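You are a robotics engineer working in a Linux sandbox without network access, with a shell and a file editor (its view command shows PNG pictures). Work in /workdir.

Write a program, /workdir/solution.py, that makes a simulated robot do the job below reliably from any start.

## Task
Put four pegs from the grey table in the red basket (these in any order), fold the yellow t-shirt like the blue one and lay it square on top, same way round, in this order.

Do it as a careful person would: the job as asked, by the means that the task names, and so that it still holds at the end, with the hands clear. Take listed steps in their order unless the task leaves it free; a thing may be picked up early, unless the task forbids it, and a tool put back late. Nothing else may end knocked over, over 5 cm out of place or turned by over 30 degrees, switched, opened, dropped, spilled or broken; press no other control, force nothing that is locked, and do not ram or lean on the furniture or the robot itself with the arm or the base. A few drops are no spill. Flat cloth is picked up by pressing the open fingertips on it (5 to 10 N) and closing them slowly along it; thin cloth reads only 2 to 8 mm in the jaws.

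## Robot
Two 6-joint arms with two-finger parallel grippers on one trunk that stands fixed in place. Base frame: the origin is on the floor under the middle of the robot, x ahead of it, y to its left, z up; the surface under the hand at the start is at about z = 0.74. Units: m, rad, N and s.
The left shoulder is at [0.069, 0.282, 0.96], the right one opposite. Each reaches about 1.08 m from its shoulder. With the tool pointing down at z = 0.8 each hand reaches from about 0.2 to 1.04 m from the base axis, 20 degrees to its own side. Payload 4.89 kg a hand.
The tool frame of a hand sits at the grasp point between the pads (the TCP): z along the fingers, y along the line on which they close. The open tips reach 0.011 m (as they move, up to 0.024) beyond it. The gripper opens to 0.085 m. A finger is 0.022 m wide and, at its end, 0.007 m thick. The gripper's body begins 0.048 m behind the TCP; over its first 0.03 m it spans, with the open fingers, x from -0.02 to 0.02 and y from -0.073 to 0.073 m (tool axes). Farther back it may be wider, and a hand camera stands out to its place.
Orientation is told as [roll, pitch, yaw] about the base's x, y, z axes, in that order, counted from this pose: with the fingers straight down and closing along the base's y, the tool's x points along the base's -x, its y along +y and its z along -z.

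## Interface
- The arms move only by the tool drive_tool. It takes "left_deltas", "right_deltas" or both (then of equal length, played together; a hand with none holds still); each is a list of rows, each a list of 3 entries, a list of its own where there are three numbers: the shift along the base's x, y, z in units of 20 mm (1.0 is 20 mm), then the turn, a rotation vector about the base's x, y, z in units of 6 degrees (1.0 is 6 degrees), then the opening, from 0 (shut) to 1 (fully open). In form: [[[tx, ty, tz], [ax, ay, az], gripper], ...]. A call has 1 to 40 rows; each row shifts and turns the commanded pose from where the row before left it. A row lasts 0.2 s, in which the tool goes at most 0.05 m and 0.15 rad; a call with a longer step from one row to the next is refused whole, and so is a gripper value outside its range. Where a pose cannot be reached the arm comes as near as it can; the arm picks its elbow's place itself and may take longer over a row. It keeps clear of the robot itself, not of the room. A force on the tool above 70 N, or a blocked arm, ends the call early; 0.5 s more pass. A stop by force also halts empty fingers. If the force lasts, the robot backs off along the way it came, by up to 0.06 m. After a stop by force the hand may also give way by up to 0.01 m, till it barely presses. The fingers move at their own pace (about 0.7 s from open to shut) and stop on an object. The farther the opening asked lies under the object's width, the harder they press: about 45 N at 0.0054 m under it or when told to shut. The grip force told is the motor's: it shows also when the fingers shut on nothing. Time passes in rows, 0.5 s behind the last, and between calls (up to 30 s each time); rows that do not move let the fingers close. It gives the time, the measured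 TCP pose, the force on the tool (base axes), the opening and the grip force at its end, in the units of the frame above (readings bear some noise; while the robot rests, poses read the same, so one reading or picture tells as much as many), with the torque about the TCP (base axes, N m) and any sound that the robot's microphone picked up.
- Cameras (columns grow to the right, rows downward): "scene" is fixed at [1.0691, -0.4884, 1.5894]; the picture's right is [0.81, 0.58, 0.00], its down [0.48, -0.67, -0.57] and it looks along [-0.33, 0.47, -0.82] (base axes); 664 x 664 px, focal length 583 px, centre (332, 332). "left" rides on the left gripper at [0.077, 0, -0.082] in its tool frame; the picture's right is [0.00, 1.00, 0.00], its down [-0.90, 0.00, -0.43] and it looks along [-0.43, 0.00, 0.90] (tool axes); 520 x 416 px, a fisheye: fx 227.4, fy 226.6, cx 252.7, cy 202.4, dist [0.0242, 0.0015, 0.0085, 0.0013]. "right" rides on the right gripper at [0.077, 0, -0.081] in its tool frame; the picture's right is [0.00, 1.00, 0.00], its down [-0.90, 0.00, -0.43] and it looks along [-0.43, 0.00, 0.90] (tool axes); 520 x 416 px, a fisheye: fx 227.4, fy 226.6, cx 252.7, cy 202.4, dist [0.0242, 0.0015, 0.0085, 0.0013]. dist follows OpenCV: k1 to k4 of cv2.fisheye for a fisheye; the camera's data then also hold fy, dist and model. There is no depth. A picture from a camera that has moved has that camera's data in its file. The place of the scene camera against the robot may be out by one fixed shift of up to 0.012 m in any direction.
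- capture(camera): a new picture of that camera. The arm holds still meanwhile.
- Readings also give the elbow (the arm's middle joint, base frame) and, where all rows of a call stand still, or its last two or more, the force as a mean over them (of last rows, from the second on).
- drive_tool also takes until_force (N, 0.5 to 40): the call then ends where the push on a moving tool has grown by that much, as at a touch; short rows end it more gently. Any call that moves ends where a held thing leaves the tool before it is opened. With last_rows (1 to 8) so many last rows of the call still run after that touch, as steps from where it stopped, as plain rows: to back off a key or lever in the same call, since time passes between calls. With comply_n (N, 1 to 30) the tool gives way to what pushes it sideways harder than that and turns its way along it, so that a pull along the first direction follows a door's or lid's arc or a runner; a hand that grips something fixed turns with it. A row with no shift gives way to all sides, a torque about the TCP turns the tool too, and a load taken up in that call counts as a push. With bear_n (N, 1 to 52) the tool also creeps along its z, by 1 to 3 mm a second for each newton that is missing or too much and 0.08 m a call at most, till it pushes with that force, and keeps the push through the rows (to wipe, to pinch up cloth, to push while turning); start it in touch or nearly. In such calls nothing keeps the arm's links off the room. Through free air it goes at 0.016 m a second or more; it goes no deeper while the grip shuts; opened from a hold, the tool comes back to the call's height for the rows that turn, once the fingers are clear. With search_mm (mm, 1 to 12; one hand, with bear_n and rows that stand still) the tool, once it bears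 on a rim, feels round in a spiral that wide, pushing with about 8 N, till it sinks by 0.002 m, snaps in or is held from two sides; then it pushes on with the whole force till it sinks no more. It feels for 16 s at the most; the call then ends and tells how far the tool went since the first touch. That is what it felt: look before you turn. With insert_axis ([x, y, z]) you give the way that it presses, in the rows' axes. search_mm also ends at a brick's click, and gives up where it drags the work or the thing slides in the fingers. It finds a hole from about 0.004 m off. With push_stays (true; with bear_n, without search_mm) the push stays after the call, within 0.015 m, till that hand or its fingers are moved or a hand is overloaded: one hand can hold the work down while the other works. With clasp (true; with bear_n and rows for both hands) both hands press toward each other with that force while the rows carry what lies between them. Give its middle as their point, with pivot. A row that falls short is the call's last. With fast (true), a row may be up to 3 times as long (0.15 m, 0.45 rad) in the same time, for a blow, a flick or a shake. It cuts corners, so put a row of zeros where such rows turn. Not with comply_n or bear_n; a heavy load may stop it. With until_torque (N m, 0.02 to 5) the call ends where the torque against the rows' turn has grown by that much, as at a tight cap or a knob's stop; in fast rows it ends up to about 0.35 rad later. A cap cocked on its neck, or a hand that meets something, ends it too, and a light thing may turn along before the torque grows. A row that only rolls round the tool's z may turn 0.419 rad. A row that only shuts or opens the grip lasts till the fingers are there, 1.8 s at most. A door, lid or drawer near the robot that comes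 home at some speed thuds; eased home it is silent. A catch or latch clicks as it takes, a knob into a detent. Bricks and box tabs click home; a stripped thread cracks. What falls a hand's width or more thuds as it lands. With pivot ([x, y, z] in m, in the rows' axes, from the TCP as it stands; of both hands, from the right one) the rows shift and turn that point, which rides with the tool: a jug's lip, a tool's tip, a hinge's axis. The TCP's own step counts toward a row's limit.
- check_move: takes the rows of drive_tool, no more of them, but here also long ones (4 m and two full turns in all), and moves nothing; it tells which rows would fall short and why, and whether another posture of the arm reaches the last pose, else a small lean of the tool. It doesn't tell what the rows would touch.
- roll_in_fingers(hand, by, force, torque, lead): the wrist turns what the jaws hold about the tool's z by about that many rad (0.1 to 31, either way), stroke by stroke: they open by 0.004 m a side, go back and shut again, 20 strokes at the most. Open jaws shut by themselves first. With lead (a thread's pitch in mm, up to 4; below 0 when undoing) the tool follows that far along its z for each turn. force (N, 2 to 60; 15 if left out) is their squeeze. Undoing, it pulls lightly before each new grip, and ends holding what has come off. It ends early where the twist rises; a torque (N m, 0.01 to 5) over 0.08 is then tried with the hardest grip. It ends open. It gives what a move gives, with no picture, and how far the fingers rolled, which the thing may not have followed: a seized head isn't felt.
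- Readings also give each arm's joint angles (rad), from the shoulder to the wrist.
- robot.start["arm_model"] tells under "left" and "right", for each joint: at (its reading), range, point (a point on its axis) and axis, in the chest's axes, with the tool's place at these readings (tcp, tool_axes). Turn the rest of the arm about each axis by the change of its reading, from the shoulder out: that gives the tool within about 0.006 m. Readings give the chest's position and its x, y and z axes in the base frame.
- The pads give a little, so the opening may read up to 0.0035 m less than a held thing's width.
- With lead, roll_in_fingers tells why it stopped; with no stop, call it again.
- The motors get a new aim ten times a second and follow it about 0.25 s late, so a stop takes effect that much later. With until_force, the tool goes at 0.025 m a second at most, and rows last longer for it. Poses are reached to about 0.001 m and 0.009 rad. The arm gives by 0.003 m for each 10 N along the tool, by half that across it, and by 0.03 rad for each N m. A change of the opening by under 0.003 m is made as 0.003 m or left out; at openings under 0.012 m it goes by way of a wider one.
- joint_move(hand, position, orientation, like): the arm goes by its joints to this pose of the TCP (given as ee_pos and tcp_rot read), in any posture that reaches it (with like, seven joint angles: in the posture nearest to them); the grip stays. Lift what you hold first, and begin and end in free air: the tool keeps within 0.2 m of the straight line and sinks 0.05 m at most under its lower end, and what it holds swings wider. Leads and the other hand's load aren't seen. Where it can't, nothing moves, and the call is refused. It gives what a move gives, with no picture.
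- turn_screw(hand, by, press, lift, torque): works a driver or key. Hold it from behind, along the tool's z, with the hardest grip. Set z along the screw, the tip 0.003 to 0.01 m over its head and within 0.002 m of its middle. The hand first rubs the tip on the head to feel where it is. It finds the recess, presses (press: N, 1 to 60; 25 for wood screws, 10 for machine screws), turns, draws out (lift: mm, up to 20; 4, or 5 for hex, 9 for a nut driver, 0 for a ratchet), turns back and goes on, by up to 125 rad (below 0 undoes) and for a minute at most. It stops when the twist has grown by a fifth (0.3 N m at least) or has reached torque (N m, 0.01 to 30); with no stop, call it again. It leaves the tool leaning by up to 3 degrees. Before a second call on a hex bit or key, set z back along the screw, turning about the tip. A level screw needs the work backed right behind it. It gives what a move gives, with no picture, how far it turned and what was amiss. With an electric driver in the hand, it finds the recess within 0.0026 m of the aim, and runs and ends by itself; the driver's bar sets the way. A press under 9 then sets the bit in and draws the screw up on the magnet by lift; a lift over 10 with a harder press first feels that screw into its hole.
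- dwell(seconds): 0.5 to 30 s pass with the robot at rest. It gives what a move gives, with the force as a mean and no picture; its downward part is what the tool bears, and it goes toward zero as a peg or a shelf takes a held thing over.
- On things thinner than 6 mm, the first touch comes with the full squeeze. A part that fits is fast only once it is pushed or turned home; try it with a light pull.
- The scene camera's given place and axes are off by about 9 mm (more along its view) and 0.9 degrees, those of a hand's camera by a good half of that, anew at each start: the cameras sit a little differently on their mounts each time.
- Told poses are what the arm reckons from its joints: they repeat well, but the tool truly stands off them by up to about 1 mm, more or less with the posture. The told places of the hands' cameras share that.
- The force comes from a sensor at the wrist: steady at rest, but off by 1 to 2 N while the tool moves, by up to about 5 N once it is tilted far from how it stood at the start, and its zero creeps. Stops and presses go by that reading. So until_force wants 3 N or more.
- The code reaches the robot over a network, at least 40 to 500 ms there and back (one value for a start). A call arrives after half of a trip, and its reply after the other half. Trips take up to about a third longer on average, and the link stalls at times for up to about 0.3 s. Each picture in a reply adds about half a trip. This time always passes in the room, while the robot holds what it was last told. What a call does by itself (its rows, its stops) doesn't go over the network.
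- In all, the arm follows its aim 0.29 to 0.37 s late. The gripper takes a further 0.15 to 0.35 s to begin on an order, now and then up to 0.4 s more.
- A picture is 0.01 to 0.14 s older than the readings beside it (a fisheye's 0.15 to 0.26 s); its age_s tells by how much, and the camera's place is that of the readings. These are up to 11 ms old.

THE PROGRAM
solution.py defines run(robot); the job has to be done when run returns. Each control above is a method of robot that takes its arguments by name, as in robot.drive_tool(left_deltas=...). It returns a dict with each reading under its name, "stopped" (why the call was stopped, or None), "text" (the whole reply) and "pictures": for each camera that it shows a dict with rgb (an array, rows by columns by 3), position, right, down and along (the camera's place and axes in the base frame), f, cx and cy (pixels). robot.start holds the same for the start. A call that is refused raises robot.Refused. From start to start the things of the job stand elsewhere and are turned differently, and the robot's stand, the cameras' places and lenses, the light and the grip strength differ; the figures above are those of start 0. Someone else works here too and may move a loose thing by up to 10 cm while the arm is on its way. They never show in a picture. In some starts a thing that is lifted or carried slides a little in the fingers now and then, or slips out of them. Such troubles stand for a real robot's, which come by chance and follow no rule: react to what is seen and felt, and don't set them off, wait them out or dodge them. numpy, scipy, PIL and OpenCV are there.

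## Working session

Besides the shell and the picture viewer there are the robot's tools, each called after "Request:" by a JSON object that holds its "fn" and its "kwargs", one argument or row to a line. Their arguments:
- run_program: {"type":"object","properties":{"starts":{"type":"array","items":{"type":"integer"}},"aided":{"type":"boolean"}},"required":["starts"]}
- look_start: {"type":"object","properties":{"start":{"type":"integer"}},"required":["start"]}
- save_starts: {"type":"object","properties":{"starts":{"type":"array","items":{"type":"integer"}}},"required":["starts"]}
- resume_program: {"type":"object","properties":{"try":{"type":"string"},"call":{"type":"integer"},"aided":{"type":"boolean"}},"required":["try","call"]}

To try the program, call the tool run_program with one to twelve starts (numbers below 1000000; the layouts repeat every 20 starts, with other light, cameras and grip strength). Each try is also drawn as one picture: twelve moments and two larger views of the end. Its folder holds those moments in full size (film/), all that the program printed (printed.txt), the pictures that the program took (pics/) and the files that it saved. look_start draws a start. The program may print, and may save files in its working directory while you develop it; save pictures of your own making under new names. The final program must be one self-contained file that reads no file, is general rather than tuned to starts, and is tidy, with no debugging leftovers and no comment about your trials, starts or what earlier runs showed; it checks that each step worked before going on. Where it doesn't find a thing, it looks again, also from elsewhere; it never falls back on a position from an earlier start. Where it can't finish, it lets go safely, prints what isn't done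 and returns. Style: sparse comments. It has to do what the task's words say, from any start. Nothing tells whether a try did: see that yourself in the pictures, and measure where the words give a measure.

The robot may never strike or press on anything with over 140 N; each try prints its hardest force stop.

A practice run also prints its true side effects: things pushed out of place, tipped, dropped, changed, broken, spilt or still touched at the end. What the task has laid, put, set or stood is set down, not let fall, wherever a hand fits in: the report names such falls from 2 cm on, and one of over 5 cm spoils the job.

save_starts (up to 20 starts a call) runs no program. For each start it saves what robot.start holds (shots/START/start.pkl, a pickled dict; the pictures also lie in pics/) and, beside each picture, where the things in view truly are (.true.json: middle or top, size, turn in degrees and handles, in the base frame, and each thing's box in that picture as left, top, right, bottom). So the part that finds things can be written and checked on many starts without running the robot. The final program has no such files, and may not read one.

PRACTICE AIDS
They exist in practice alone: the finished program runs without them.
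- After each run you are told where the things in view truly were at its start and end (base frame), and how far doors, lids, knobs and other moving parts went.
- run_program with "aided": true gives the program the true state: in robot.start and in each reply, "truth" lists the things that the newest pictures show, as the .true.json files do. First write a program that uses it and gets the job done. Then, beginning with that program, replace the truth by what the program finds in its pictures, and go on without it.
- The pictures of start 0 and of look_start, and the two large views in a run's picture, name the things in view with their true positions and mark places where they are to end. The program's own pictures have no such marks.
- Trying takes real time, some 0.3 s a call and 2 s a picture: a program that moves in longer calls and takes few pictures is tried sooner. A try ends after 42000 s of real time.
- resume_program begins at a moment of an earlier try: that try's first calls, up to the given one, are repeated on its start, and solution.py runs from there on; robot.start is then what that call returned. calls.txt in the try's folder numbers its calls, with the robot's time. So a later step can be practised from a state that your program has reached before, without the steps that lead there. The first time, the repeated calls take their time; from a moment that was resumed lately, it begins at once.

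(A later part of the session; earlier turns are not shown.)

```bash
cd /workdir && cat dev/cloth.py && cat dev/variants.py dev/dev.py
```

```text
# ---------------------------------------------------------------- cloth

# Where the outer finger comes down, the bearing from the cloth out to it, and the hand's yaw and lean.
Grip = namedtuple("Grip", "outer outward yaw lean span tuck thickness")

# Released cloth unrolls past the fingers, so each flap is let go this far short of its mirror image.
HEM_SHORT, SLEEVE_SHORT, COLLAR_SHORT = -0.002, 0.038, 0.012
SLEEVE_DROP, COLLAR_DROP, COLLAR_PITCH = 0.016, 0.03, 35
CUFF_SPAN, CUFF_TUCK, CUFF_IN, CUFF_OUT, CUFF_ROLL, CUFF_DRAW, STOP = 0.028, (8, 22), 0.025, 0.003, 45, 1.4, ''
CARRY_SPAN, CARRY_SHORT, CARRY_TUCK, CARRY_ASIDE, MODE, AFTER = 0.045, -0.008, (7, 45), 0.048, 'two', ''


def mirror_frame(points, headings):
    """The frame about whose u axis the outline is most nearly symmetric."""
    centre, tree = points.mean(0), cKDTree(points)

    def lopsidedness(heading):
        frame = Frame(centre, heading)
        return tree.query(centre + (frame.local(points[::41]) * (1, -1)) @ frame.axes)[0].mean()

    rough = min(headings, key=lopsidedness)
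    return Frame(centre, minimize_scalar(lopsidedness, bounds=(rough - 4, rough + 4), method="bounded").x)


def extreme(local, axis, sign, at, width=0.004):
    """How far the outline goes along one axis where the other coordinate is `at`."""
    offset = np.abs(local[:, 1 - axis] - at)
    return np.percentile(sign * local[offset < offset.min() + width, axis], 99.8)


def collar_place(picture, points, z):
    """The middle of the darkest seams within an outline."""
    low, high = points.min(0) - 0.01, points.max(0) + 0.01
    shade = ndimage.gaussian_filter(np.nan_to_num(picture.plan("shade", (low[0], high[0], low[1], high[1]), z)), 1)
    inside = np.zeros(shade.shape, bool)
    inside[tuple(np.round((points - low) / MM).astype(int).T)] = True
    inside = ndimage.binary_erosion(inside, iterations=8)
    seams = (ndimage.grey_closing(shade, size=(11, 11)) - shade) * inside
    return np.median(np.argwhere(seams > np.percentile(seams[inside], 96)), axis=0) * MM + low


def find_pile(rig):
    """The blue t-shirt's frame, headed toward its collar."""
    for _ in range(3):
        block = measure_block(rig, "blue", spot(rig, "blue", "blue t-shirt", 0.03))
        if block:
            points, z, picture = block
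            collar = bearing(collar_place(picture, points, z) - points.mean(0))
            pile = bundle_frame(points, rectangle(points, collar).heading)
            return Frame(pile.origin, pile.heading, pile.size, z + 0.009)
    raise Unfinished("the pile could not be measured")


def look_at_shirt(rig, centre, height):
    """The shirt's outline as points, seen by both hands from above."""
    for _ in range(3):
        rig.travel({hand: viewpoint(centre + (0, 0.075 * s), 90 * s) for hand, s in SIDE.items()})
        found = patches([rig.picture(hand) for hand in HANDS], "yellow", window(centre, 0.33), TABLE + height, 0.01)
        if found and np.linalg.norm(found[0].mean(0) - centre) < 0.06:
            return found[0]
        centre = found[0].mean(0) if found else spot(rig, "yellow", "yellow t-shirt", height)
    raise Unfinished("the yellow t-shirt could not be measured")


def pinch(rig, grips, lift=0.004):
    """Presses open fingers on the cloth and shuts them, the inner one standing still.

    The hand leans outward by the grip's tuck (open, shut) to keep the outer finger on the table.
    Returns whether every hand holds cloth.
    """
    level = dict.fromkeys(grips, TABLE)

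    def at(hand, opening, up=0.0):
        grip, out = grips[hand], flat(grips[hand].outward)
        gap, tuck = opening * grip.span, np.interp(opening, (0, 1), grip.tuck[::-1])
        up += (max(gap, 0.006) + 0.007) * np.sin(np.radians(tuck)) if grip.thickness is None else grip.thickness
        p = pose(grip.outer - grip.span * np.cos(np.radians(grip.tuck[0])) * out, level[hand] + up,
                 grip.yaw, grip.lean - tuck * out, gap)
        axes = tool_axes(p)
        p[:3] += axes[:, 1] * np.sign(axes[:2, 1] @ out) * max(gap, 0.004) / 2 + UP * 0.011 * abs(axes[2, 0])
        return p

    if not all(rig.reaches(hand, at(hand, 1), margin=0) for hand in grips):
        raise Unfinished("the t-shirt is out of reach")
    rig.travel({hand: backed_off(at(hand, 1, 0.02), 0.04, grip.span) for hand, grip in grips.items()})
    idle = {hand: rig.push(hand) for hand in grips}
    rig.play({hand: [at(hand, 1, up) for up in (0.028, 0.014, 0.006, 0.002, 0, 0)] for hand in grips})
    for _ in range(6):
        missing = {hand: 7 - (rig.push(hand) - idle[hand]) for hand in grips}
        note(rig, "press", {hand: round(level[hand] - TABLE, 4) for hand in grips})  #dev
        if all(abs(force) < 2.5 for force in missing.values()):
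            break
        for hand in grips:
            level[hand] -= np.clip(missing[hand] * 0.0003, -0.004, 0.004)
        rig.play({hand: [at(hand, 1)] for hand in grips})
    openings = np.linspace(1, 0, int(max(grip.span for grip in grips.values()) / 0.005) + 1)[1:]
    rig.play({hand: [*(at(hand, opening) for opening in openings), at(hand, 0), at(hand, 0, 0.002), at(hand, 0, lift)]
              for hand in grips})
    note(rig, "pinched", {hand: rig.reading[hand + "_grasp_force"] for hand in grips})  #dev
    return all(rig.gap(hand) > 0.0012 for hand in grips)


def turn_over(rig, ends, rows, rise):
    """Carries the pinched cloth along an arch to the end poses."""
    phase = np.linspace(0, np.pi, rows + 1)[1:]
    tracks = {}
    for hand, end in ends.items():
        start = rig.aim[hand]
        track = np.linspace(start, end, rows + 1)[1:]
        track[:, :3] = start[:3] + np.outer((1 - np.cos(phase)) / 2, (end - start)[:3])
        track[:, 2] += rise * np.linalg.norm((end - start)[:2]) / 2 * np.sin(phase)
        tracks[hand] = list(track)
    rig.play(tracks)
    note(rig, "turned")  #dev


def release(rig, hands, onward, gap):
    """Opens and draws the fingers off the edge of the cloth."""
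    path = ((0.5, 0), (1, 0), (1.5, 0), (2, 0), (8, 2), (18, 8), (24, 25), (26, 50), (26, 80))
    rig.play({hand: [shifted(rig.aim[hand], ahead * MM * onward, up * MM, gap) for ahead, up in path]
              for hand in hands})


def fold_over(rig, grips, landing, onward, rows, rise):
    """Pinches, turns the flap over to the poses that `landing` gives for the pinched places, and lets go."""
    try:
        if pinch(rig, grips):
            turn_over(rig, {hand: landing(hand, rig.measured(hand)[:2]) for hand in grips}, rows, rise)
        else:
            onward = 0 * onward
    except Interrupted:
        rig.move({hand: shifted(rig.aim[hand], z=TABLE + 0.03 - rig.aim[hand][2]) for hand in grips})
    release(rig, grips, onward, 0.025)


def fold_side(rig, shirt, points, side, half):
    """Folds in whatever lies beyond the line `half` from the middle. Returns the new outline."""
    cuff_hand, hem_hand = HANDS if side > 0 else HANDS[::-1]
    heading, out = shirt.heading, side * shirt.axes[1]
    local = shirt.local(points)
    hem, neck = np.percentile(local[:, 0], [0.3, 99.9])
    upper = local[local[:, 0] > (hem + neck) / 2]
    corner = upper[np.argmax(side * upper[:, 1]), 0]
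    places = corner - np.linspace(0.012, 0.05, 6)
    cuff = np.polyfit(places, [extreme(local, 1, side, u, 0.001) for u in places], 1)
    slant = side * np.degrees(np.arctan(cuff[0]))
    note(rig, "side", (side, shirt.origin, heading, hem, neck, corner, slant))  #dev
    outer = shirt.world(hem + 0.019, side * (extreme(local, 1, side, hem + 0.019) + MM))
    grips = {hem_hand: Grip(outer, heading + 90 * side, heading, 5 * flat(heading), 0.032, (5, 5), 0.001)}
    outer = shirt.world(corner - CUFF_IN, side * (np.polyval(cuff, corner - CUFF_IN) + CUFF_OUT))
    grips[cuff_hand] = Grip(outer, heading + 90 * side + slant, heading + slant, np.zeros(2), CUFF_SPAN, CUFF_TUCK, None)
    rig.travel({hand: pose(points.mean(0) + (0, 0.17 * s), TABLE + 0.2) for hand, s in SIDE.items()})
    pinch(rig, grips)

    def mirrored(hand, short):
        u, v = shirt.local(rig.measured(hand)[:2])
        return shirt.world(u, side * (2 * half + short) - v)

    yaw = heading - slant
    back = flat(yaw + 90 * side)
    last = pose(mirrored(cuff_hand, SLEEVE_SHORT), TABLE + SLEEVE_DROP, yaw, 19 * flat(yaw) + CUFF_ROLL * back, 0)
    turn_over(rig, {hem_hand: pose(mirrored(hem_hand, HEM_SHORT), TABLE + 0.016, heading, 45 * out, 0),
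                    cuff_hand: pose(last[:2] + 0.012 * out, TABLE + 0.045, yaw, 19 * flat(yaw), 0)}, 11, 0.8)
    release(rig, [hem_hand], -out, 0.024)
    rig.move({hem_hand: pose(points.mean(0) + (-0.17, -0.37 * side), TABLE + 0.2)})
    rig.move({cuff_hand: last}, step=0.01)
    note(rig, "cuff down")  #dev
    release(rig, [cuff_hand], -CUFF_DRAW * back, 0.028)
    rig.move({cuff_hand: pose(points.mean(0) + (-0.03, 0.17 * side), TABLE + 0.18)})
    points = look_at_shirt(rig, points.mean(0), 0.005)
    note(rig, "WIDTH", [round(extreme(shirt.local(points), 1, side, u), 3) for u in hem + np.array([0.02, 0.08, 0.14, 0.2, 0.25, 0.3])])  #dev
    return points


def follow_edge(shirt, before, after, side):
    """The shirt's frame after it has slid, judged by the side that still lies open."""
    places = shirt.local(before)[:, 0].min() + np.linspace(0.03, 0.15, 7)
    slid = [side * (extreme(shirt.local(after), 1, side, u) - extreme(shirt.local(before), 1, side, u)) for u in places]
    slope, shift = np.polyfit(places, slid, 1)
    return Frame(shirt.world(0, shift), shirt.heading + np.degrees(slope))


def spine(points, heading):
    """The frame along the middle of the folded strip."""
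    frame = Frame(points.mean(0), heading)
    local = frame.local(points)
    hem, neck = (frame.world(u, (extreme(local, 1, 1, u, 0.02) - extreme(local, 1, -1, u, 0.02)) / 2)
                 for u in (local[:, 0].min() + 0.04, local[:, 0].max() - 0.06))
    return Frame((hem + neck) / 2, bearing(neck - hem))


def fold_in_half(rig, points, heading):
    """Brings the shoulders down to the hem. Returns the bundle's outline and the strip's heading."""
    strip = spine(points, heading)
    heading, length = strip.heading, np.ptp(strip.local(points)[:, 0])

    def landing(hand, held):
        u, v = strip.local(held)
        axes = swing(COLLAR_PITCH * strip.axes[0]) @ tool_axes(rig.aim[hand])
        return pose(strip.world(hem + neck - u + COLLAR_SHORT, v), TABLE + COLLAR_DROP, *yaw_and_lean(axes), 0)

    for attempt in range(4):
        local = strip.local(points)
        hem, neck = np.percentile(local[:, 0], [0.3, 99.95])
        note(rig, "half", (strip.origin, heading, strip.origin[0] + hem, strip.origin[0] + neck, [(round(extreme(local, 1, 1, u), 3), round(extreme(local, 1, -1, u), 3)) for u in np.linspace(hem + 0.02, neck - 0.04, 5)]))  #dev
        if neck - hem < 0.6 * length:
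            return points, heading
        if attempt < 3:
            grips = {}
            for hand, s in SIDE.items():
                v = s * (extreme(local, 1, s, neck - 0.05, 0.015) - 0.012)
                outer = strip.world(extreme(local, 0, 1, v) + 0.006, v)
                grips[hand] = Grip(outer, heading + 30 * s, heading - 60 * s, 27 * flat(heading - 60 * s), 0.034, (5, 5), 0.002)
            rig.travel({hand: pose(points.mean(0) + (0, 0.15 * s), TABLE + 0.2, -20 * s) for hand, s in SIDE.items()})
            fold_over(rig, grips, landing, -strip.axes[0], 16, 0.8)
            centre = strip.world(hem + length / 4, 0)
            rig.move({hand: pose(centre + (0, 0.16 * s), TABLE + 0.2, -20 * s) for hand, s in SIDE.items()})
            points = look_at_shirt(rig, centre, 0.012)
    raise Unfinished("the t-shirt would not stay folded in half")


def bundle_frame(points, heading):
    """The bundle's frame, squared to its sides and its fold. The heading is toward the collar."""
    frame = Frame(points.mean(0), heading)
    local, places = frame.local(points), np.linspace(-0.05, 0.05, 9)
    slopes = [turn * np.polyfit(places, [sign * extreme(local, axis, sign, at) for at in places], 1)[0]
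              for axis, sign, turn in ((1, 1, 1), (1, -1, 1), (0, -1, -1))]
    frame = Frame(frame.origin, heading + np.degrees(np.mean(slopes)))
    local = frame.local(points)
    left, right, fold = (np.mean([extreme(local, axis, sign, at) for at in places]) for axis, sign in ((1, 1), (1, -1), (0, -1)))
    collar = np.percentile(local[:, 0], 99.5)
    note(None, "bundle", (frame.world((collar - fold) / 2, (left - right) / 2), frame.heading, np.degrees(slopes), collar + fold, left + right))  #dev
    return Frame(frame.world((collar - fold) / 2, (left - right) / 2), frame.heading, (collar + fold, left + right))


def swivel(rig, hand, bundle, place, heading, level=TABLE):
    """Presses the open fingers on the bundle, and slides and turns it where it lies."""
    turn = wrap(heading - bundle.heading + 90 * SIDE[hand]) - 90 * SIDE[hand] if level > TABLE else -(-(heading - bundle.heading) % 360)
    yaw = wrap(bundle.heading + 90, 180) % 180
    rig.travel({hand: pose(bundle.origin, level + 0.04, yaw)})
    if not lower_to_touch(rig, hand, level - 0.01):
        raise Unfinished("the folded t-shirt was not felt")
    rig.move({hand: pose(place, rig.aim[hand][2], yaw + turn)}, step=0.01)
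    note(rig, "swivelled", (yaw, turn))  #dev
    rig.move({hand: [shifted(rig.aim[hand], z=0.02), shifted(rig.aim[hand], z=0.1)]}, step=0.02)


def drape(rig, held, pile, yaws, leans, tilt):
    end, edge = np.mean([u for u, v in held.values()]) + CARRY_SHORT, pile.size[0] / 2
    path = ((edge + 0.04, 0.185, 0), (edge + 0.035, 0.125, 0), (edge - 0.02, 0.12, 0.3), (end + 0.042, 0.075, 0.8), (end + 0.008, 0.04, 1), (end, 0.015, 1))
    if MODE != "old":
        path = ((edge + 0.01, 0.17, 0), (edge + 0.012, 0.115, 0), (edge - 0.04, 0.11, 0.3), *path[3:])
    rig.move({hand: [pose(pile.world(u, held[hand][1]), pile.top + up, yaws[hand], leans[hand] + np.interp(k, (0, 1), tilt) * pile.axes[0], 0)
                     for u, up, k in path] for hand in held}, step=0.025)
    note(rig, "laid")  #dev
    rig.shot("scene")  #dev
    release(rig, held, -pile.axes[0], 0.036)


def carry_to_pile(rig, bundle, pile):
    """Lifts the bundle by its fold and drapes it over the pile, collar first."""
    sides = SIDE if MODE == "two" else {"right": 0}
    yaws = {hand: bundle.heading - 90 * SIDE[hand] for hand in sides}
    grips = {hand: Grip(bundle.world(-bundle.size[0] / 2 - 0.005, s * CARRY_ASIDE), bundle.heading + 180, yaws[hand],
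                        (18 + 7 * s) * abs(s) * flat(yaws[hand]), CARRY_SPAN, CARRY_TUCK, None) for hand, s in sides.items()}
    rig.travel({hand: pose(bundle.world(-0.06, 0.15 * s), TABLE + 0.18, yaws[hand]) if hand in sides else pose((0.6, 0.3), 1.0) for hand, s in SIDE.items()})
    if not pinch(rig, grips, lift=0.012):
        release(rig, grips, 0 * bundle.axes[0], 0.04)
        return False
    rig.shot("scene")  #dev
    held = {hand: bundle.local(rig.measured(hand)[:2]) for hand in grips}
    rig.move({hand: [pose(bundle.world(u + ahead, v), TABLE + up, yaws[hand], grips[hand].lean + lean * bundle.axes[0], 0)
                     for ahead, up, lean in ((0.015, 0.08, 45), (0.07, 0.15, 45), (0.13, 0.21, 45))] for hand, (u, v) in held.items()}, step=0.03)
    note(rig, "hanging")  #dev
    rig.shot("scene")  #dev
    yaws = {hand: pile.heading - 90 * SIDE[hand] for hand in grips}
    drape(rig, held, pile, yaws, {hand: (18 + 7 * s) * abs(s) * flat(yaws[hand]) for hand, s in sides.items()}, (45, 45))
    rig.move({hand: shifted(rig.aim[hand], 0.08 * s * pile.axes[1], 0.05) for hand, s in sides.items()})
    rig.rest("left")
    return True


def survey(rig, hand, pile):
    for aside in (-0.035, 0.035):
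        rig.travel({hand: viewpoint(pile.origin + (0.01, aside), height=0.15)})
        rig.shot(hand)
    misfit_on_pile(rig, hand, pile)


def misfit_on_pile(rig, hand, pile):
    """How far the t-shirt's edges lie outside the pile's: fold, right, collar, left."""
    rig.travel({hand: viewpoint(pile.origin, height=0.28)})
    points = nearest_patch([rig.picture(hand)], "yellow", pile.origin, 0.25, pile.top + 0.012)
    low, high = np.percentile(pile.local(points), [0.1, 99.9], axis=0)
    frame = bundle_frame(points, pile.heading)
    note(rig, "RESULT", (np.r_[-low, high] - np.tile(pile.size / 2, 2), pile.local(frame.origin), frame.size, frame.heading - pile.heading, len(points) * MM ** 2 / (high - low).prod()))  #dev
    return np.r_[-low, high] - np.tile(pile.size / 2, 2)


def fold_shirt(rig, pile):
    """Returns the folded bundle's outline and the heading from its collar to its fold."""
    spread = look_at_shirt(rig, spot(rig, "yellow", "yellow t-shirt", 0), 0.003)
    shirt = mirror_frame(spread, range(-90, 90, 6))
    local = shirt.local(spread)
    if local[np.argmax(np.abs(local[:, 1])), 0] < 0:
        shirt = Frame(shirt.origin, shirt.heading + 180)
    half = pile.size[1] / 2 + MM
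    points = fold_side(rig, shirt, spread, 1, half)
    shirt = follow_edge(shirt, spread, points, -1)
    points = fold_side(rig, shirt, points, -1, half)
    if STOP == "sides": return None, None  #dev
    return fold_in_half(rig, points, shirt.heading)


def run(robot):
    vary(globals())  #dev
    rig = Rig(robot)
    calibrate(rig)
    if not STOP: clear_pegs(rig)
    points, heading = fold_shirt(rig, Frame((0, 0), 0, (0.164, 0.154)) if STOP else find_pile(rig))
    if STOP == "sides": return rig.rest(), rig.shot("scene")  #dev
    bundle = bundle_frame(points, heading + 180)
    pile, hand = find_pile(rig), "right"
    if MODE == "old":
        carry_old(rig, hand, bundle, pile)
    else:
        swivel(rig, hand, bundle, bundle.origin + (0.02, 0), pile.heading)
        bundle = bundle_frame(look_at_shirt(rig, bundle.origin + (0.02, 0), 0.012), pile.heading)
        carry_to_pile(rig, bundle, pile)
    survey(rig, hand, pile)
    rig.travel({"left": pose((0.72, -0.08), 0.88, 0, (0, -55)), "right": pose((0.6, -0.6), 1.0)})  #dev
    rig.shot("left")  #dev
    if AFTER:
        rig.rest("left")
        if AFTER == "spread":
            spread(rig, hand, pile, -0.035, 90, (0.055, 0.075))
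            spread(rig, hand, pile, 0.01, 0, (0.06, 0.08))
        else:
            swivel(rig, hand, pile, pile.origin + (0.012, 0), pile.heading + 8, pile.top)
        survey(rig, hand, pile)
    rig.rest()


STOP = "sides"
SLEEVE_SHORT = 0.01
VARIANTS = {
 60: dict(),
 61: dict(CUFF_SPAN=0.021),
 63: dict(CUFF_IN=0.036),
 64: dict(CUFF_TUCK=(12, 35)),
 66: dict(CUFF_ROLL=0, SLEEVE_SHORT=0.022),
 68: dict(CUFF_ROLL=0, SLEEVE_SHORT=0.022, CUFF_SPAN=0.021),
 70: dict(CUFF_SPAN=0.036, CUFF_DRAW=1.7),
 71: dict(CUFF_ROLL=30, SLEEVE_SHORT=0.02, CUFF_TUCK=(12, 12), CUFF_OUT=0.005),
}


LOG = []


def note(rig, tag, what="", only=False):
    import time
    if only and not what:
        return
    if not LOG:
        LOG.extend([open("log.txt", "w"), time.time()])
    state = "" if rig is None else f"{rig.reading['clock']:6.1f} " + " ".join(
        f"{h[0]}{np.round(rig.measured(h)[:3], 4)} g{rig.gap(h):.4f} F{rig.push(h):.1f}" for h in HANDS)
    with np.printoptions(precision=4, suppress=True, linewidth=300):
        import re
        text = re.sub(r"np\.\w+|array", "", f"[{time.time() - LOG[1]:4.0f}] {tag}: {what} | {state}")
        text = re.sub(r"\((-?[\d.e-]+)\)", r"\1", re.sub(r"(\.\d{4})\d+", r"\1", text))
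        print(re.sub(" +", " ", text), file=LOG[0], flush=True)


def vary(names):
    import os
    start = os.getcwd().split("start")[-1]
    if start.isdigit():
        names.update(VARIANTS.get(int(start), {}))
        note(None, "variant", VARIANTS.get(int(start), {}))
```

```bash
cd /workdir && cat dev/main.py
```

```text
"""Puts the pegs in the basket, folds the yellow t-shirt and lays it on the blue one."""
from collections import namedtuple
from itertools import combinations, islice

import cv2
import numpy as np
from scipy import ndimage
from scipy.optimize import least_squares, minimize_scalar
from scipy.spatial import cKDTree
from scipy.spatial.transform import Rotation

HANDS = ("left", "right")
SIDE = {"left": 1, "right": -1}
TABLE = 0.74
CLEAR = TABLE + 0.12  # finger ends at this height pass over everything on the table
WORKSPACE = (0.5, 1.15, -0.6, 0.6)
OPEN = 0.085
MM = 0.001
UP = np.array([0.0, 0.0, 1.0])
DOWN = np.diag([-1.0, 1.0, -1.0])
TINT_LIMIT = {"yellow": 0.3, "red": 0.28, "deep red": 0.28, "blue": 0.22, "purple": 0.2}


class Unfinished(Exception):
    """A step cannot be completed."""


class Interrupted(Unfinished):
    """A move ended early."""


# ---------------------------------------------------------------- geometry

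def flat(degrees):
    return np.array([np.cos(np.radians(degrees)), np.sin(np.radians(degrees))])


def bearing(direction):
    return np.degrees(np.arctan2(direction[1], direction[0]))


def wrap(degrees, period=360):
    return (degrees + period / 2) % period - period / 2


def pose(xy, z, yaw=0.0, lean=(0.0, 0.0), gap=OPEN):
    """Place of the finger ends, yaw, lean (degrees toward x and y) and opening."""
    return np.array([*xy, z, yaw, *lean, gap], float)


def shifted(p, xy=(0.0, 0.0), z=0.0, gap=None):
    return pose(p[:2] + xy, p[2] + z, p[3], p[4:6], p[6] if gap is None else gap)


def swing(lean):
    return Rotation.from_rotvec(np.radians([lean[1], -lean[0], 0.0])).as_matrix()


def tool_axes(p):
    return swing(p[4:6]) @ Rotation.from_euler("z", p[3], degrees=True).as_matrix() @ DOWN


def yaw_and_lean(axes):
    fingers = axes[:, 2]
    lean = np.degrees(np.arccos(np.clip(-fingers[2], -1, 1))) * flat(bearing(fingers))
    return bearing((swing(lean).T @ axes @ DOWN)[:, 0]), lean


def overhang(gap):
    """How far the finger ends reach beyond the TCP."""
    return np.interp(gap, [0.02, 0.04, 0.06, OPEN], [0.024, 0.0225, 0.019, 0.011])


def tcp(p):
    return p[:3] - overhang(p[6]) * tool_axes(p)[:, 2]


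class Frame:
    """Level axes: u along the heading, v to its left. Size is the extent along both."""

    def __init__(self, origin, heading, size=(0.0, 0.0), top=TABLE):
        self.origin, self.heading = np.array(origin, float), wrap(heading)
        self.size, self.top = np.array(size, float), top
        self.axes = np.array([flat(heading), flat(heading + 90)])

    def local(self, points):
        return (points - self.origin) @ self.axes.T

    def world(self, u, v):
        return self.origin + np.array([u, v]) @ self.axes

    def outside(self, points):
        """Distance of points beyond the rectangle, negative within it."""
        return np.max(np.abs(self.local(points)) - self.size / 2, axis=-1)


def rectangle(points, near=0.0):
    """Smallest rectangle round the points, headed within 45 degrees of `near`."""
    angle = cv2.minAreaRect((points / MM).astype(np.float32))[2]
    frame = Frame((0, 0), near + wrap(angle - near, 90))
    low, high = np.percentile(frame.local(points), [0.2, 99.8], axis=0)
    return Frame(frame.world(*(low + high) / 2), frame.heading, high - low + MM)


# ---------------------------------------------------------------- pictures

def window(centre, half):
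    return centre[0] - half, centre[0] + half, centre[1] - half, centre[1] + half


def cells(box, z):
    x, y = np.meshgrid(np.arange(box[0], box[1], MM), np.arange(box[2], box[3], MM), indexing="ij")
    return np.stack([x, y, np.full_like(x, z)], -1)


def white_balanced(rgb):
    rgb = rgb.astype(np.float32)
    brightest = rgb.max(2)
    greys = rgb[(rgb.min(2) > 0.72 * brightest) & (brightest > 70) & (brightest < 250)]
    if len(greys) < 1000:
        return rgb
    return rgb / np.median(greys / greys.mean(1, keepdims=True), axis=0)


class Picture:
    def __init__(self, shot, mount):
        self.shot = shot
        self.position, self.axes = self.seat(mount)
        red, green, blue = np.moveaxis(white_balanced(shot["rgb"]), 2, 0)
        level = np.maximum.reduce([red, green, blue]) + 15
        self.layers = {"yellow": (np.minimum(red, green) - blue) / level,
                       "red": (red - np.maximum(green, blue)) / level,
                       "deep red": (red - 1.8 * np.maximum(green, blue)) / level,
                       "blue": np.minimum(blue - green, 2 * (green - red)) / level,
                       "purple": np.minimum(blue - green, 3 * (red - green)) / level,
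                       "shade": np.log(level)}

    def seat(self, mount):
        """The camera's place and axes, corrected by a shift and a turn on its mount."""
        told = np.array([self.shot["right"], self.shot["down"], self.shot["along"]]).T
        return self.shot["position"] + told @ mount[:3], told @ Rotation.from_rotvec(mount[3:]).as_matrix()

    def plan(self, layer, box, z):
        """A layer of the picture laid out on a level plane, NaN where it isn't seen."""
        shot = self.shot
        x, y, depth = np.moveaxis((cells(box, z) - self.position) @ self.axes, -1, 0)
        if shot.get("model") == "fisheye":
            radius = np.hypot(x, y) + 1e-9
            angle = np.arctan2(radius, depth)
            scale = angle * np.polyval([*shot["dist"][::-1], 1], angle ** 2) / radius
            hidden = (angle > 1.02) | (y * scale > 0.11)  # rim of the lens, own fingers
        else:
            scale, hidden = 1 / np.maximum(depth, MM), depth < MM
        column = shot["cx"] - 0.5 + shot["f"] * scale * x
        row = shot["cy"] - 0.5 + shot.get("fy", shot["f"]) * scale * y
        values = cv2.remap(self.layers[layer], column.astype(np.float32), row.astype(np.float32),
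                           cv2.INTER_LINEAR, borderValue=np.nan)
        return np.where(hidden, np.nan, values)


def label(tint, colour):
    mask = ndimage.binary_opening(np.nan_to_num(tint) > TINT_LIMIT[colour], np.ones((3, 3)))
    labels, _ = ndimage.label(ndimage.binary_fill_holes(mask))
    areas = np.bincount(labels.ravel())
    areas[0] = 0
    return labels, areas


def patches(pictures, colour, box, z, least):
    """Patches that have the colour in all pictures that see them, largest first, as points."""
    tint = np.fmin.reduce([picture.plan(colour, box, z) for picture in pictures])
    labels, areas = label(tint, colour)
    return [np.argwhere(labels == k) * MM + (box[0], box[2])
            for k in np.argsort(-areas) if areas[k] * MM ** 2 >= least]


def nearest_patch(pictures, colour, centre, half, z):
    found = patches(pictures, colour, window(centre, half), z, 0.005)
    return min(found, key=lambda points: np.linalg.norm(points.mean(0) - centre), default=None)


def fit_mounts(shots, box, z):
    """Mount errors of both hand cameras that make all views of a flat yellow outline agree."""
    views = []
    for hand, shot in shots:
        picture = Picture(shot, np.zeros(6))
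        tint = picture.plan("yellow", box, z)
        labels, areas = label(tint, "yellow")
        mask = labels == np.argmax(areas)
        depth = ndimage.gaussian_filter(ndimage.distance_transform_edt(mask)
                                        - ndimage.distance_transform_edt(~mask), 1.5)
        room = ndimage.distance_transform_edt(np.pad(np.isfinite(tint), 1))[1:-1, 1:-1]
        edge = np.argwhere(mask & (np.abs(depth) < 1) & (room > 10))[::7]
        views.append((6 * HANDS.index(hand), picture, edge, depth, room))

    def recast(points, old, new):
        rays = (np.c_[points, np.full(len(points), z)] - old[0]) @ old[1] @ new[1].T
        return new[0][:2] + rays[:, :2] * (z - new[0][2]) / rays[:, 2:]

    def seen_by(a, b, edge, mounts):
        (i, first, *_), (j, second, *_) = a, b
        points = recast(edge * MM + (box[0], box[2]), (first.position, first.axes), first.seat(mounts[i:i + 6]))
        points = recast(points, second.seat(mounts[j:j + 6]), (second.position, second.axes))
        return ((points - (box[0], box[2])) / MM).T

    pairs = [(a, b, a[2][b[4][tuple(a[2].T)] > 25]) for a, b in combinations(views, 2)]

    def misfit(mounts):
        return np.concatenate([ndimage.map_coordinates(b[3], seen_by(a, b, edge, mounts), order=1, mode="nearest")
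                               - a[3][tuple(edge.T)] for a, b, edge in pairs] + [mounts / 0.005])

    fit = least_squares(misfit, np.zeros(12), loss="soft_l1", x_scale=0.005, max_nfev=40)
    return dict(zip(HANDS, fit.x.reshape(2, 6))), np.percentile(np.abs(fit.fun), 85) * MM


# ---------------------------------------------------------------- the robot

class Rig:
    def __init__(self, robot):
        self.robot = robot
        self.reading = robot.start
        self.aim = {hand: self.measured(hand) for hand in HANDS}
        self.mounts = {camera: np.zeros(6) for camera in (*HANDS, "scene")}

    def gap(self, hand):
        return self.reading[hand + "_finger_gap"]

    def push(self, hand):
        return self.reading[hand + "_ft_force"][2]

    def placement(self, hand):
        axes = Rotation.from_euler("xyz", self.reading[hand + "_tcp_rot"]).as_matrix() @ DOWN
        return np.array(self.reading[hand + "_ee_pos"], float), axes

    def measured(self, hand, gap=None):
        place, axes = self.placement(hand)
        gap = min(self.gap(hand), OPEN) if gap is None else gap
        ends = place + overhang(gap) * axes[:, 2]
        return pose(ends[:2], ends[2], *yaw_and_lean(axes), gap)

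    def rows(self, hand, poses, most=(0.049, 8.4)):
        (place, axes), rows = self.placement(hand), []
        for p in poses:
            steps = tcp(p) - place, Rotation.from_matrix(tool_axes(p) @ axes.T).as_rotvec(degrees=True)
            if len(poses) > 1 and (np.linalg.norm(steps[0]) > most[0] or np.linalg.norm(steps[1]) > most[1]): note(self, "odd CLIPPED", steps)  #dev
            shift, turn = (step * limit / max(np.linalg.norm(step), limit) for step, limit in zip(steps, most))
            rows.append([(shift / 0.02).tolist(), (turn / 6).tolist(), float(np.clip(p[6] / OPEN, 0, 1))])
            place, axes = place + shift, Rotation.from_rotvec(turn, degrees=True).as_matrix() @ axes
        return rows

    def play(self, tracks, **options):
        """Runs one pose a row. Returns False where a guarded move ended at a touch."""
        for start in range(0, len(next(iter(tracks.values()))), 40):
            part = {hand: track[start:start + 40] for hand, track in tracks.items()}
            self.reading = self.robot.drive_tool(**{hand + "_deltas": self.rows(hand, track)
                                                    for hand, track in part.items()}, **options)
            stopped = self.reading["stopped"]
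            note(self, "odd", {k: v for k, v in self.reading.items() if "reach" in k or (k == "stopped" and v and "as was asked" not in v)}, only=True)  #dev
            for hand, track in part.items():
                there = self.measured(hand, track[-1][6])
                there[3] = track[-1][3] + wrap(there[3] - track[-1][3])
                astray = np.linalg.norm(there[:3] - track[-1][:3]) > 0.012
                self.aim[hand] = there if stopped or astray else track[-1]
            if stopped and "until_force" in options:
                return False
            if stopped:
                raise Interrupted(stopped)
        return True

    def move(self, ways, step=0.04, **options):
        """Takes each hand along straight lines through its pose or list of poses."""
        ways = {hand: [self.aim[hand], *np.atleast_2d(way)] for hand, way in ways.items()}
        tracks = {hand: [] for hand in ways}
        for k in range(1, len(next(iter(ways.values())))):
            legs = [way[k] - way[k - 1] for way in ways.values()]
            count = max(max(np.linalg.norm(leg[:3]) / step, np.hypot(abs(leg[3]), np.linalg.norm(leg[4:6])) / 7)
                        for leg in legs)
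            for hand, way in ways.items():
                tracks[hand] += list(np.linspace(way[k - 1], way[k], int(count) + 2)[1:])
        return self.play(tracks, **options)

    def travel(self, goals):
        """Goes up, across and down."""
        def high(p):
            return shifted(p, z=max(CLEAR - p[2], 0))
        self.move({hand: [high(self.aim[hand]), high(goal), goal] for hand, goal in goals.items()})

    def rest(self, *hands):
        away = {hand: pose((0.58, SIDE[hand] * 0.48), TABLE + 0.26) for hand in hands or HANDS}
        away = {hand: p for hand, p in away.items() if not np.allclose(p, self.aim[hand])}
        if away:
            self.travel(away)

    def reaches(self, hand, p, margin=0.012):
        outward = flat(bearing(p[:2] - (0.06, SIDE[hand] * 0.42)))
        rows = self.rows(hand, [shifted(p, margin * outward)], most=(2, 180))
        reply = self.robot.check_move(**{hand + "_deltas": rows})
        return not any("fall short" in key for key in reply)

    def shot(self, camera):
        return self.robot.capture(camera=camera)["pictures"][camera]

    def picture(self, camera):
        return Picture(self.shot(camera), self.mounts[camera])


def viewpoint(xy, yaw=0.0, height=0.24, gap=OPEN):
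    """The pose that has the hand's camera above a place."""
    return pose(xy + 0.07 * flat(yaw), TABLE + height, yaw, gap=gap)


def lookouts(rig):
    """Pictures of the table from one place after another."""
    rig.rest()
    yield rig.picture("scene")
    for x, lean in ((0.76, 0), (0.9, 25)):
        rig.travel({hand: pose((x, SIDE[hand] * 0.28), TABLE + 0.24, lean=(lean, 0)) for hand in HANDS})
        for hand in HANDS:
            yield rig.picture(hand)


def spot(rig, colour, name, height):
    """Rough place of a large thing."""
    for picture in lookouts(rig):
        for points in patches([picture], colour, WORKSPACE, TABLE + height, 0.003):
            if 0.08 < np.ptp(points, axis=0).max() < 0.65:
                return (points.min(0) + points.max(0)) / 2
    raise Unfinished(f"the {name} was not found")


def calibrate(rig):
    for _ in range(3):
        centre, shots = spot(rig, "yellow", "yellow t-shirt", 0), []
        for ahead, aside, yaw, height in ((0.0, 0.16, -80, 0.2), (-0.03, 0.14, 0, 0.27), (0.0, 0.15, 90, 0.22)):
            rig.travel({hand: pose(centre + (ahead, s * aside), TABLE + height, s * yaw) for hand, s in SIDE.items()})
            shots += [(hand, rig.shot(hand)) for hand in HANDS]
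        mounts, misfit = fit_mounts(shots, window(centre, 0.3), TABLE + 0.003)
        note(rig, "calibrated", (misfit, {h: np.round(m, 4) for h, m in mounts.items()}))  #dev
        if misfit < 0.002:
            rig.mounts.update(mounts)
            return


def measure_block(rig, colour, centre):
    """Outline, its height and a picture of a raised thing from two views, or None where they disagree."""
    hand, pictures = "left" if centre[1] > 0 else "right", []
    for aside in (0, 0.05, -0.05):
        rig.travel({hand: viewpoint(centre + (0, aside))})
        pictures = [*pictures[-1:], rig.picture(hand)]
        points = nearest_patch(pictures[-1:], colour, centre, 0.2, TABLE + 0.04)
        if points is None:
            return None
        centre = (points.min(0) + points.max(0)) / 2
    base, z = (pictures[1].position - pictures[0].position)[:2], TABLE + 0.04
    for _ in range(3):
        outlines = [nearest_patch([picture], colour, centre, 0.17, z) for picture in pictures]
        if any(points is None for points in outlines):
            return None
        first, second = (rectangle(points) for points in outlines)
        parallax = (first.origin - second.origin) @ base / (base @ base)
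        z += np.clip((pictures[0].position[2] - z) * parallax / (1 + parallax), -0.03, 0.03)
    note(rig, colour, (first.origin, second.origin, first.heading, first.size, second.size, z))  #dev
    if np.linalg.norm(first.origin - second.origin) < 0.005 and TABLE < z < TABLE + 0.09 and first.size.max() < 0.3:
        return np.vstack(outlines), z, pictures[0]
    return None


# ---------------------------------------------------------------- pegs

PEG_GAP = 0.036
PEG_MIDDLE = TABLE + 0.011
PEG_PLACES = (0.016, -0.016, 0.012, -0.012)  # across the basket, two layers of two


def long_axis(points):
    return wrap(bearing(np.linalg.eigh(np.cov(points.T))[1][:, 1]), 180)


def split_pegs(points):
    """Frames of the pegs in a patch; a broad patch is two pegs side by side."""
    frame = Frame(points.mean(0), long_axis(points))
    low, high = np.percentile(frame.local(points), [1, 99], axis=0)
    if len(points) * MM ** 2 < 0.0024 or (high - low)[1] < 0.036:
        return [Frame(frame.world(*(low + high) / 2), frame.heading, high - low)]
    best = None
    for angle in range(0, 180, 30):
        group = (points - frame.origin) @ flat(angle) > 0
        for _ in range(8):
            lines = [Frame(part.mean(0), long_axis(part)) for part in (points[group], points[~group])]
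            aside = np.array([np.abs(line.local(points)[:, 1]) for line in lines])
            nearer = aside[0] < aside[1]
            if not 0.2 < nearer.mean() < 0.8:
                break
            group = nearer
        if best is None or aside.min(0).mean() < best[0]:
            best = aside.min(0).mean(), lines
    return best[1]


def red_around(picture, points):
    """The share of red in what surrounds a patch, other pegs left out."""
    box = window(points.mean(0), 0.08)
    red, purple = (picture.plan(colour, box, PEG_MIDDLE) for colour in ("red", "purple"))
    distance = cKDTree(points).query(cells(box, 0)[..., :2], distance_upper_bound=0.01)[0]
    ring = red[(distance < 0.01) & ~ndimage.binary_dilation(~(purple < 0.1), iterations=3)]
    return np.mean(ring > 0.15) if len(ring) else 1.0


def loose_pegs(picture, box):
    return [peg for points in patches([picture], "purple", box, PEG_MIDDLE, 0.0004)
            if red_around(picture, points) < 0.85 for peg in split_pegs(points)]


def next_peg(rig, box, skip):
    for picture in islice(lookouts(rig), skip, None):
        pegs = loose_pegs(picture, box)
        if pegs:
            return max(pegs, key=lambda peg: peg.origin[1])
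    return None


def find_basket(rig):
    for _ in range(3):
        block = measure_block(rig, "red", spot(rig, "deep red", "basket", 0.04))
        if block:
            basket = rectangle(block[0], long_axis(block[0]))
            return Frame(basket.origin, basket.heading, basket.size, block[1])
    raise Unfinished("the basket could not be measured")


def basket_pose(hand, basket, count, tilt):
    """Over a place in the basket, leaning so that the knuckles clear the rim."""
    outward = bearing(basket.origin - (0.06, SIDE[hand] * 0.42))
    yaw = outward + wrap(basket.heading - outward, 180)
    aside = PEG_PLACES[count]
    return pose(basket.world(0, aside), basket.top + 0.025, yaw,
                tilt * flat(yaw) + 550 * aside * basket.axes[1], gap=0)


def grasp_pose(rig, hand, peg, basket, tilts):
    """The most upright pose over the peg that the arm reaches, and its tilt along the peg."""
    outward = bearing(peg.origin - (0.06, SIDE[hand] * 0.42))
    yaw = outward + wrap(peg.heading - outward, 180)
    across = flat(yaw + 90)
    crowded = sum(s for s in (1, -1) if basket.outside(peg.origin + s * 0.04 * across) < 0)
    for roll in (12 * crowded, *(np.sign(across @ flat(outward)) * np.array([12, 24]))):
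        for tilt in tilts:
            p = pose(peg.origin, TABLE, yaw, tilt * flat(yaw) + roll * across, PEG_GAP)
            if rig.reaches(hand, p):
                return p, tilt
    raise Unfinished("a peg is out of reach")


def backed_off(p, distance, gap):
    ends = p[:3] - distance * tool_axes(p)[:, 2]
    return pose(ends[:2], ends[2], p[3], p[4:6], gap)


def lower_to_touch(rig, hand, z):
    p = rig.aim[hand]
    touched = not rig.move({hand: shifted(p, z=z - p[2])}, step=0.003, until_force=4)
    note(rig, "touch", touched)  #dev
    return touched


def pick_peg(rig, hand, peg, basket, tilts):
    """Returns the tilt at which the peg is held, or None."""
    grasp, tilt = grasp_pose(rig, hand, peg, basket, tilts)
    for _ in range(4):
        rig.travel({hand: backed_off(grasp, 0.135, 0.06)})
        pegs = loose_pegs(rig.picture(hand), window(peg.origin, 0.17))
        if not pegs:
            return None
        expected, peg = peg, min(pegs, key=lambda other: np.linalg.norm(other.origin - peg.origin))
        note(rig, "peg", (peg.origin, peg.heading, peg.size))  #dev
        turn = wrap(peg.heading - expected.heading, 180)
        if np.linalg.norm(peg.origin - expected.origin) < 0.012 and abs(turn) < 10:
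            grasp = pose(peg.origin, TABLE, grasp[3] + turn, grasp[4:6], PEG_GAP)
            break
        grasp, tilt = grasp_pose(rig, hand, peg, basket, tilts)
    else:
        return None
    rig.move({hand: [shifted(grasp, z=0.065), shifted(grasp, z=0.055)]})
    if not lower_to_touch(rig, hand, TABLE - 0.012):
        return None
    ready = shifted(rig.aim[hand], z=0.004)
    rig.play({hand: [ready, shifted(ready, gap=0), shifted(ready, gap=0)]})
    rig.move({hand: shifted(rig.aim[hand], z=basket.top + 0.025 - ready[2])}, step=0.02)
    note(rig, "picked", tilt)  #dev
    return tilt if 0.01 < rig.gap(hand) < 0.032 else None


def let_go(rig, hand):
    p = shifted(rig.aim[hand], z=MM, gap=min(rig.gap(hand) + 0.009, OPEN))
    rig.play({hand: [p, p, p]})
    rig.move({hand: [shifted(p, z=0.02), shifted(p, z=max(CLEAR - p[2], 0.03))]}, step=0.02)


def basket_in_place(picture, basket):
    box = window(basket.origin, 0.12)
    beyond = basket.outside(cells(box, 0)[..., :2])
    tint = picture.plan("red", box, basket.top)
    red, table = tint > TINT_LIMIT["red"], (np.abs(tint) < 0.2) & (picture.plan("shade", box, basket.top) > 4.6)
    table &= picture.plan("purple", box, basket.top) < 0.05
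    note(None, "in place", (np.sum(red & (beyond < 0)), np.sum(table & (beyond < -0.012))))  #dev
    return np.sum(red & (beyond < 0)) > 1500 and np.sum(table & (beyond < -0.012)) < 300


def bare_place(picture, near):
    """The free piece of table that is nearest to a place."""
    box = window(near, 0.2)
    taken = np.any([~(picture.plan(colour, box, TABLE) < limit / 2) for colour, limit in TINT_LIMIT.items()], axis=0)
    room = ndimage.distance_transform_edt(~ndimage.binary_opening(taken, np.ones((5, 5)))) * MM
    places = cells(box, 0)[..., :2].reshape(-1, 2)
    return places[np.argmax(np.minimum(room.ravel(), 0.05) - 0.1 * np.linalg.norm(places - near, axis=1))]


def hand_on(rig, hand, tilt):
    """Sets the held peg down where the other hand can reach it."""
    near = np.array([0.72, -SIDE[hand] * 0.12])
    yaw = bearing(near - (0.06, SIDE[hand] * 0.42))
    rig.travel({hand: pose(near, TABLE + 0.24, yaw, 20 * flat(yaw), gap=0)})
    place = bare_place(rig.picture(hand), near)
    rig.travel({hand: pose(place, TABLE + 0.05, yaw, tilt * flat(yaw), gap=0)})
    lower_to_touch(rig, hand, TABLE - 0.012)
    let_go(rig, hand)


def set_in_basket(rig, hand, basket, count, tilt):
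    """Returns False, the peg still in hand, where the basket isn't as expected."""
    over = basket_pose(hand, basket, count, tilt)
    rig.move({hand: over}, step=0.035)
    if not basket_in_place(rig.picture(hand), basket):
        return False
    for along in (0, -0.012, 0.012):
        rig.move({hand: shifted(over, along * basket.axes[0])})
        touched = lower_to_touch(rig, hand, TABLE - 0.01)
        if rig.gap(hand) < 0.01:
            raise Interrupted("the peg slipped")
        if touched and rig.aim[hand][2] < basket.top - 0.008:
            let_go(rig, hand)
            return True
        rig.move({hand: shifted(rig.aim[hand], z=over[2] - rig.aim[hand][2])})
    return False


def refind_basket(rig, hand, basket):
    """Looks for the basket from high up, with a peg in hand."""
    rig.travel({hand: pose(rig.aim[hand][:2] - 0.06 * flat(rig.aim[hand][3]), TABLE + 0.25,
                           rig.aim[hand][3], 22 * flat(rig.aim[hand][3]), gap=0)})
    for camera in (hand, "scene"):
        points = nearest_patch([rig.picture(camera)], "red", basket.origin, 0.22, basket.top)
        frame = None if points is None else rectangle(points, basket.heading)
        if frame and np.abs(frame.size - basket.size).max() < 0.04:
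            return Frame(frame.origin, frame.heading, basket.size, basket.top)
    raise Unfinished("the basket was lost from sight")


def move_peg(rig, peg, basket, count):
    """Returns whether the peg went in, and the basket as last seen."""
    hand = "left" if peg.origin[1] > -0.05 else "right"
    rig.rest(*(other for other in HANDS if other != hand))
    tilts = [tilt for tilt in (0, 12, 22, 30) if rig.reaches(hand, basket_pose(hand, basket, count, tilt))]
    try:
        tilt = pick_peg(rig, hand, peg, basket, tilts or (12, 22, 30))
        if tilt is None:
            let_go(rig, hand)
            return False, basket
        for _ in range(3):
            if not rig.reaches(hand, basket_pose(hand, basket, count, tilt)):
                break
            if set_in_basket(rig, hand, basket, count, tilt):
                return True, basket
            basket = refind_basket(rig, hand, basket)
        hand_on(rig, hand, tilt)
        return False, basket
    except Interrupted:
        carrying = rig.aim[hand][6] == 0
        if carrying and rig.gap(hand) > 0.01:
            lower_to_touch(rig, hand, TABLE - 0.012)
        went_in = carrying and basket.outside(rig.aim[hand][:2]) < -0.02
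        let_go(rig, hand)
        return went_in, find_basket(rig)


def clear_pegs(rig):
    basket, count, went_in = find_basket(rig), 0, True
    for _ in range(14):
        peg = next_peg(rig, WORKSPACE if count < 4 else window(basket.origin, 0.16), skip=int(not went_in))
        if peg is None:
            if count < 4:
                print(f"Only {count} pegs were seen to go in, but no other lies on the table.")
            return
        went_in, basket = move_peg(rig, peg, basket, count % 4)
        count += went_in
    raise Unfinished("a peg is still on the table")
```

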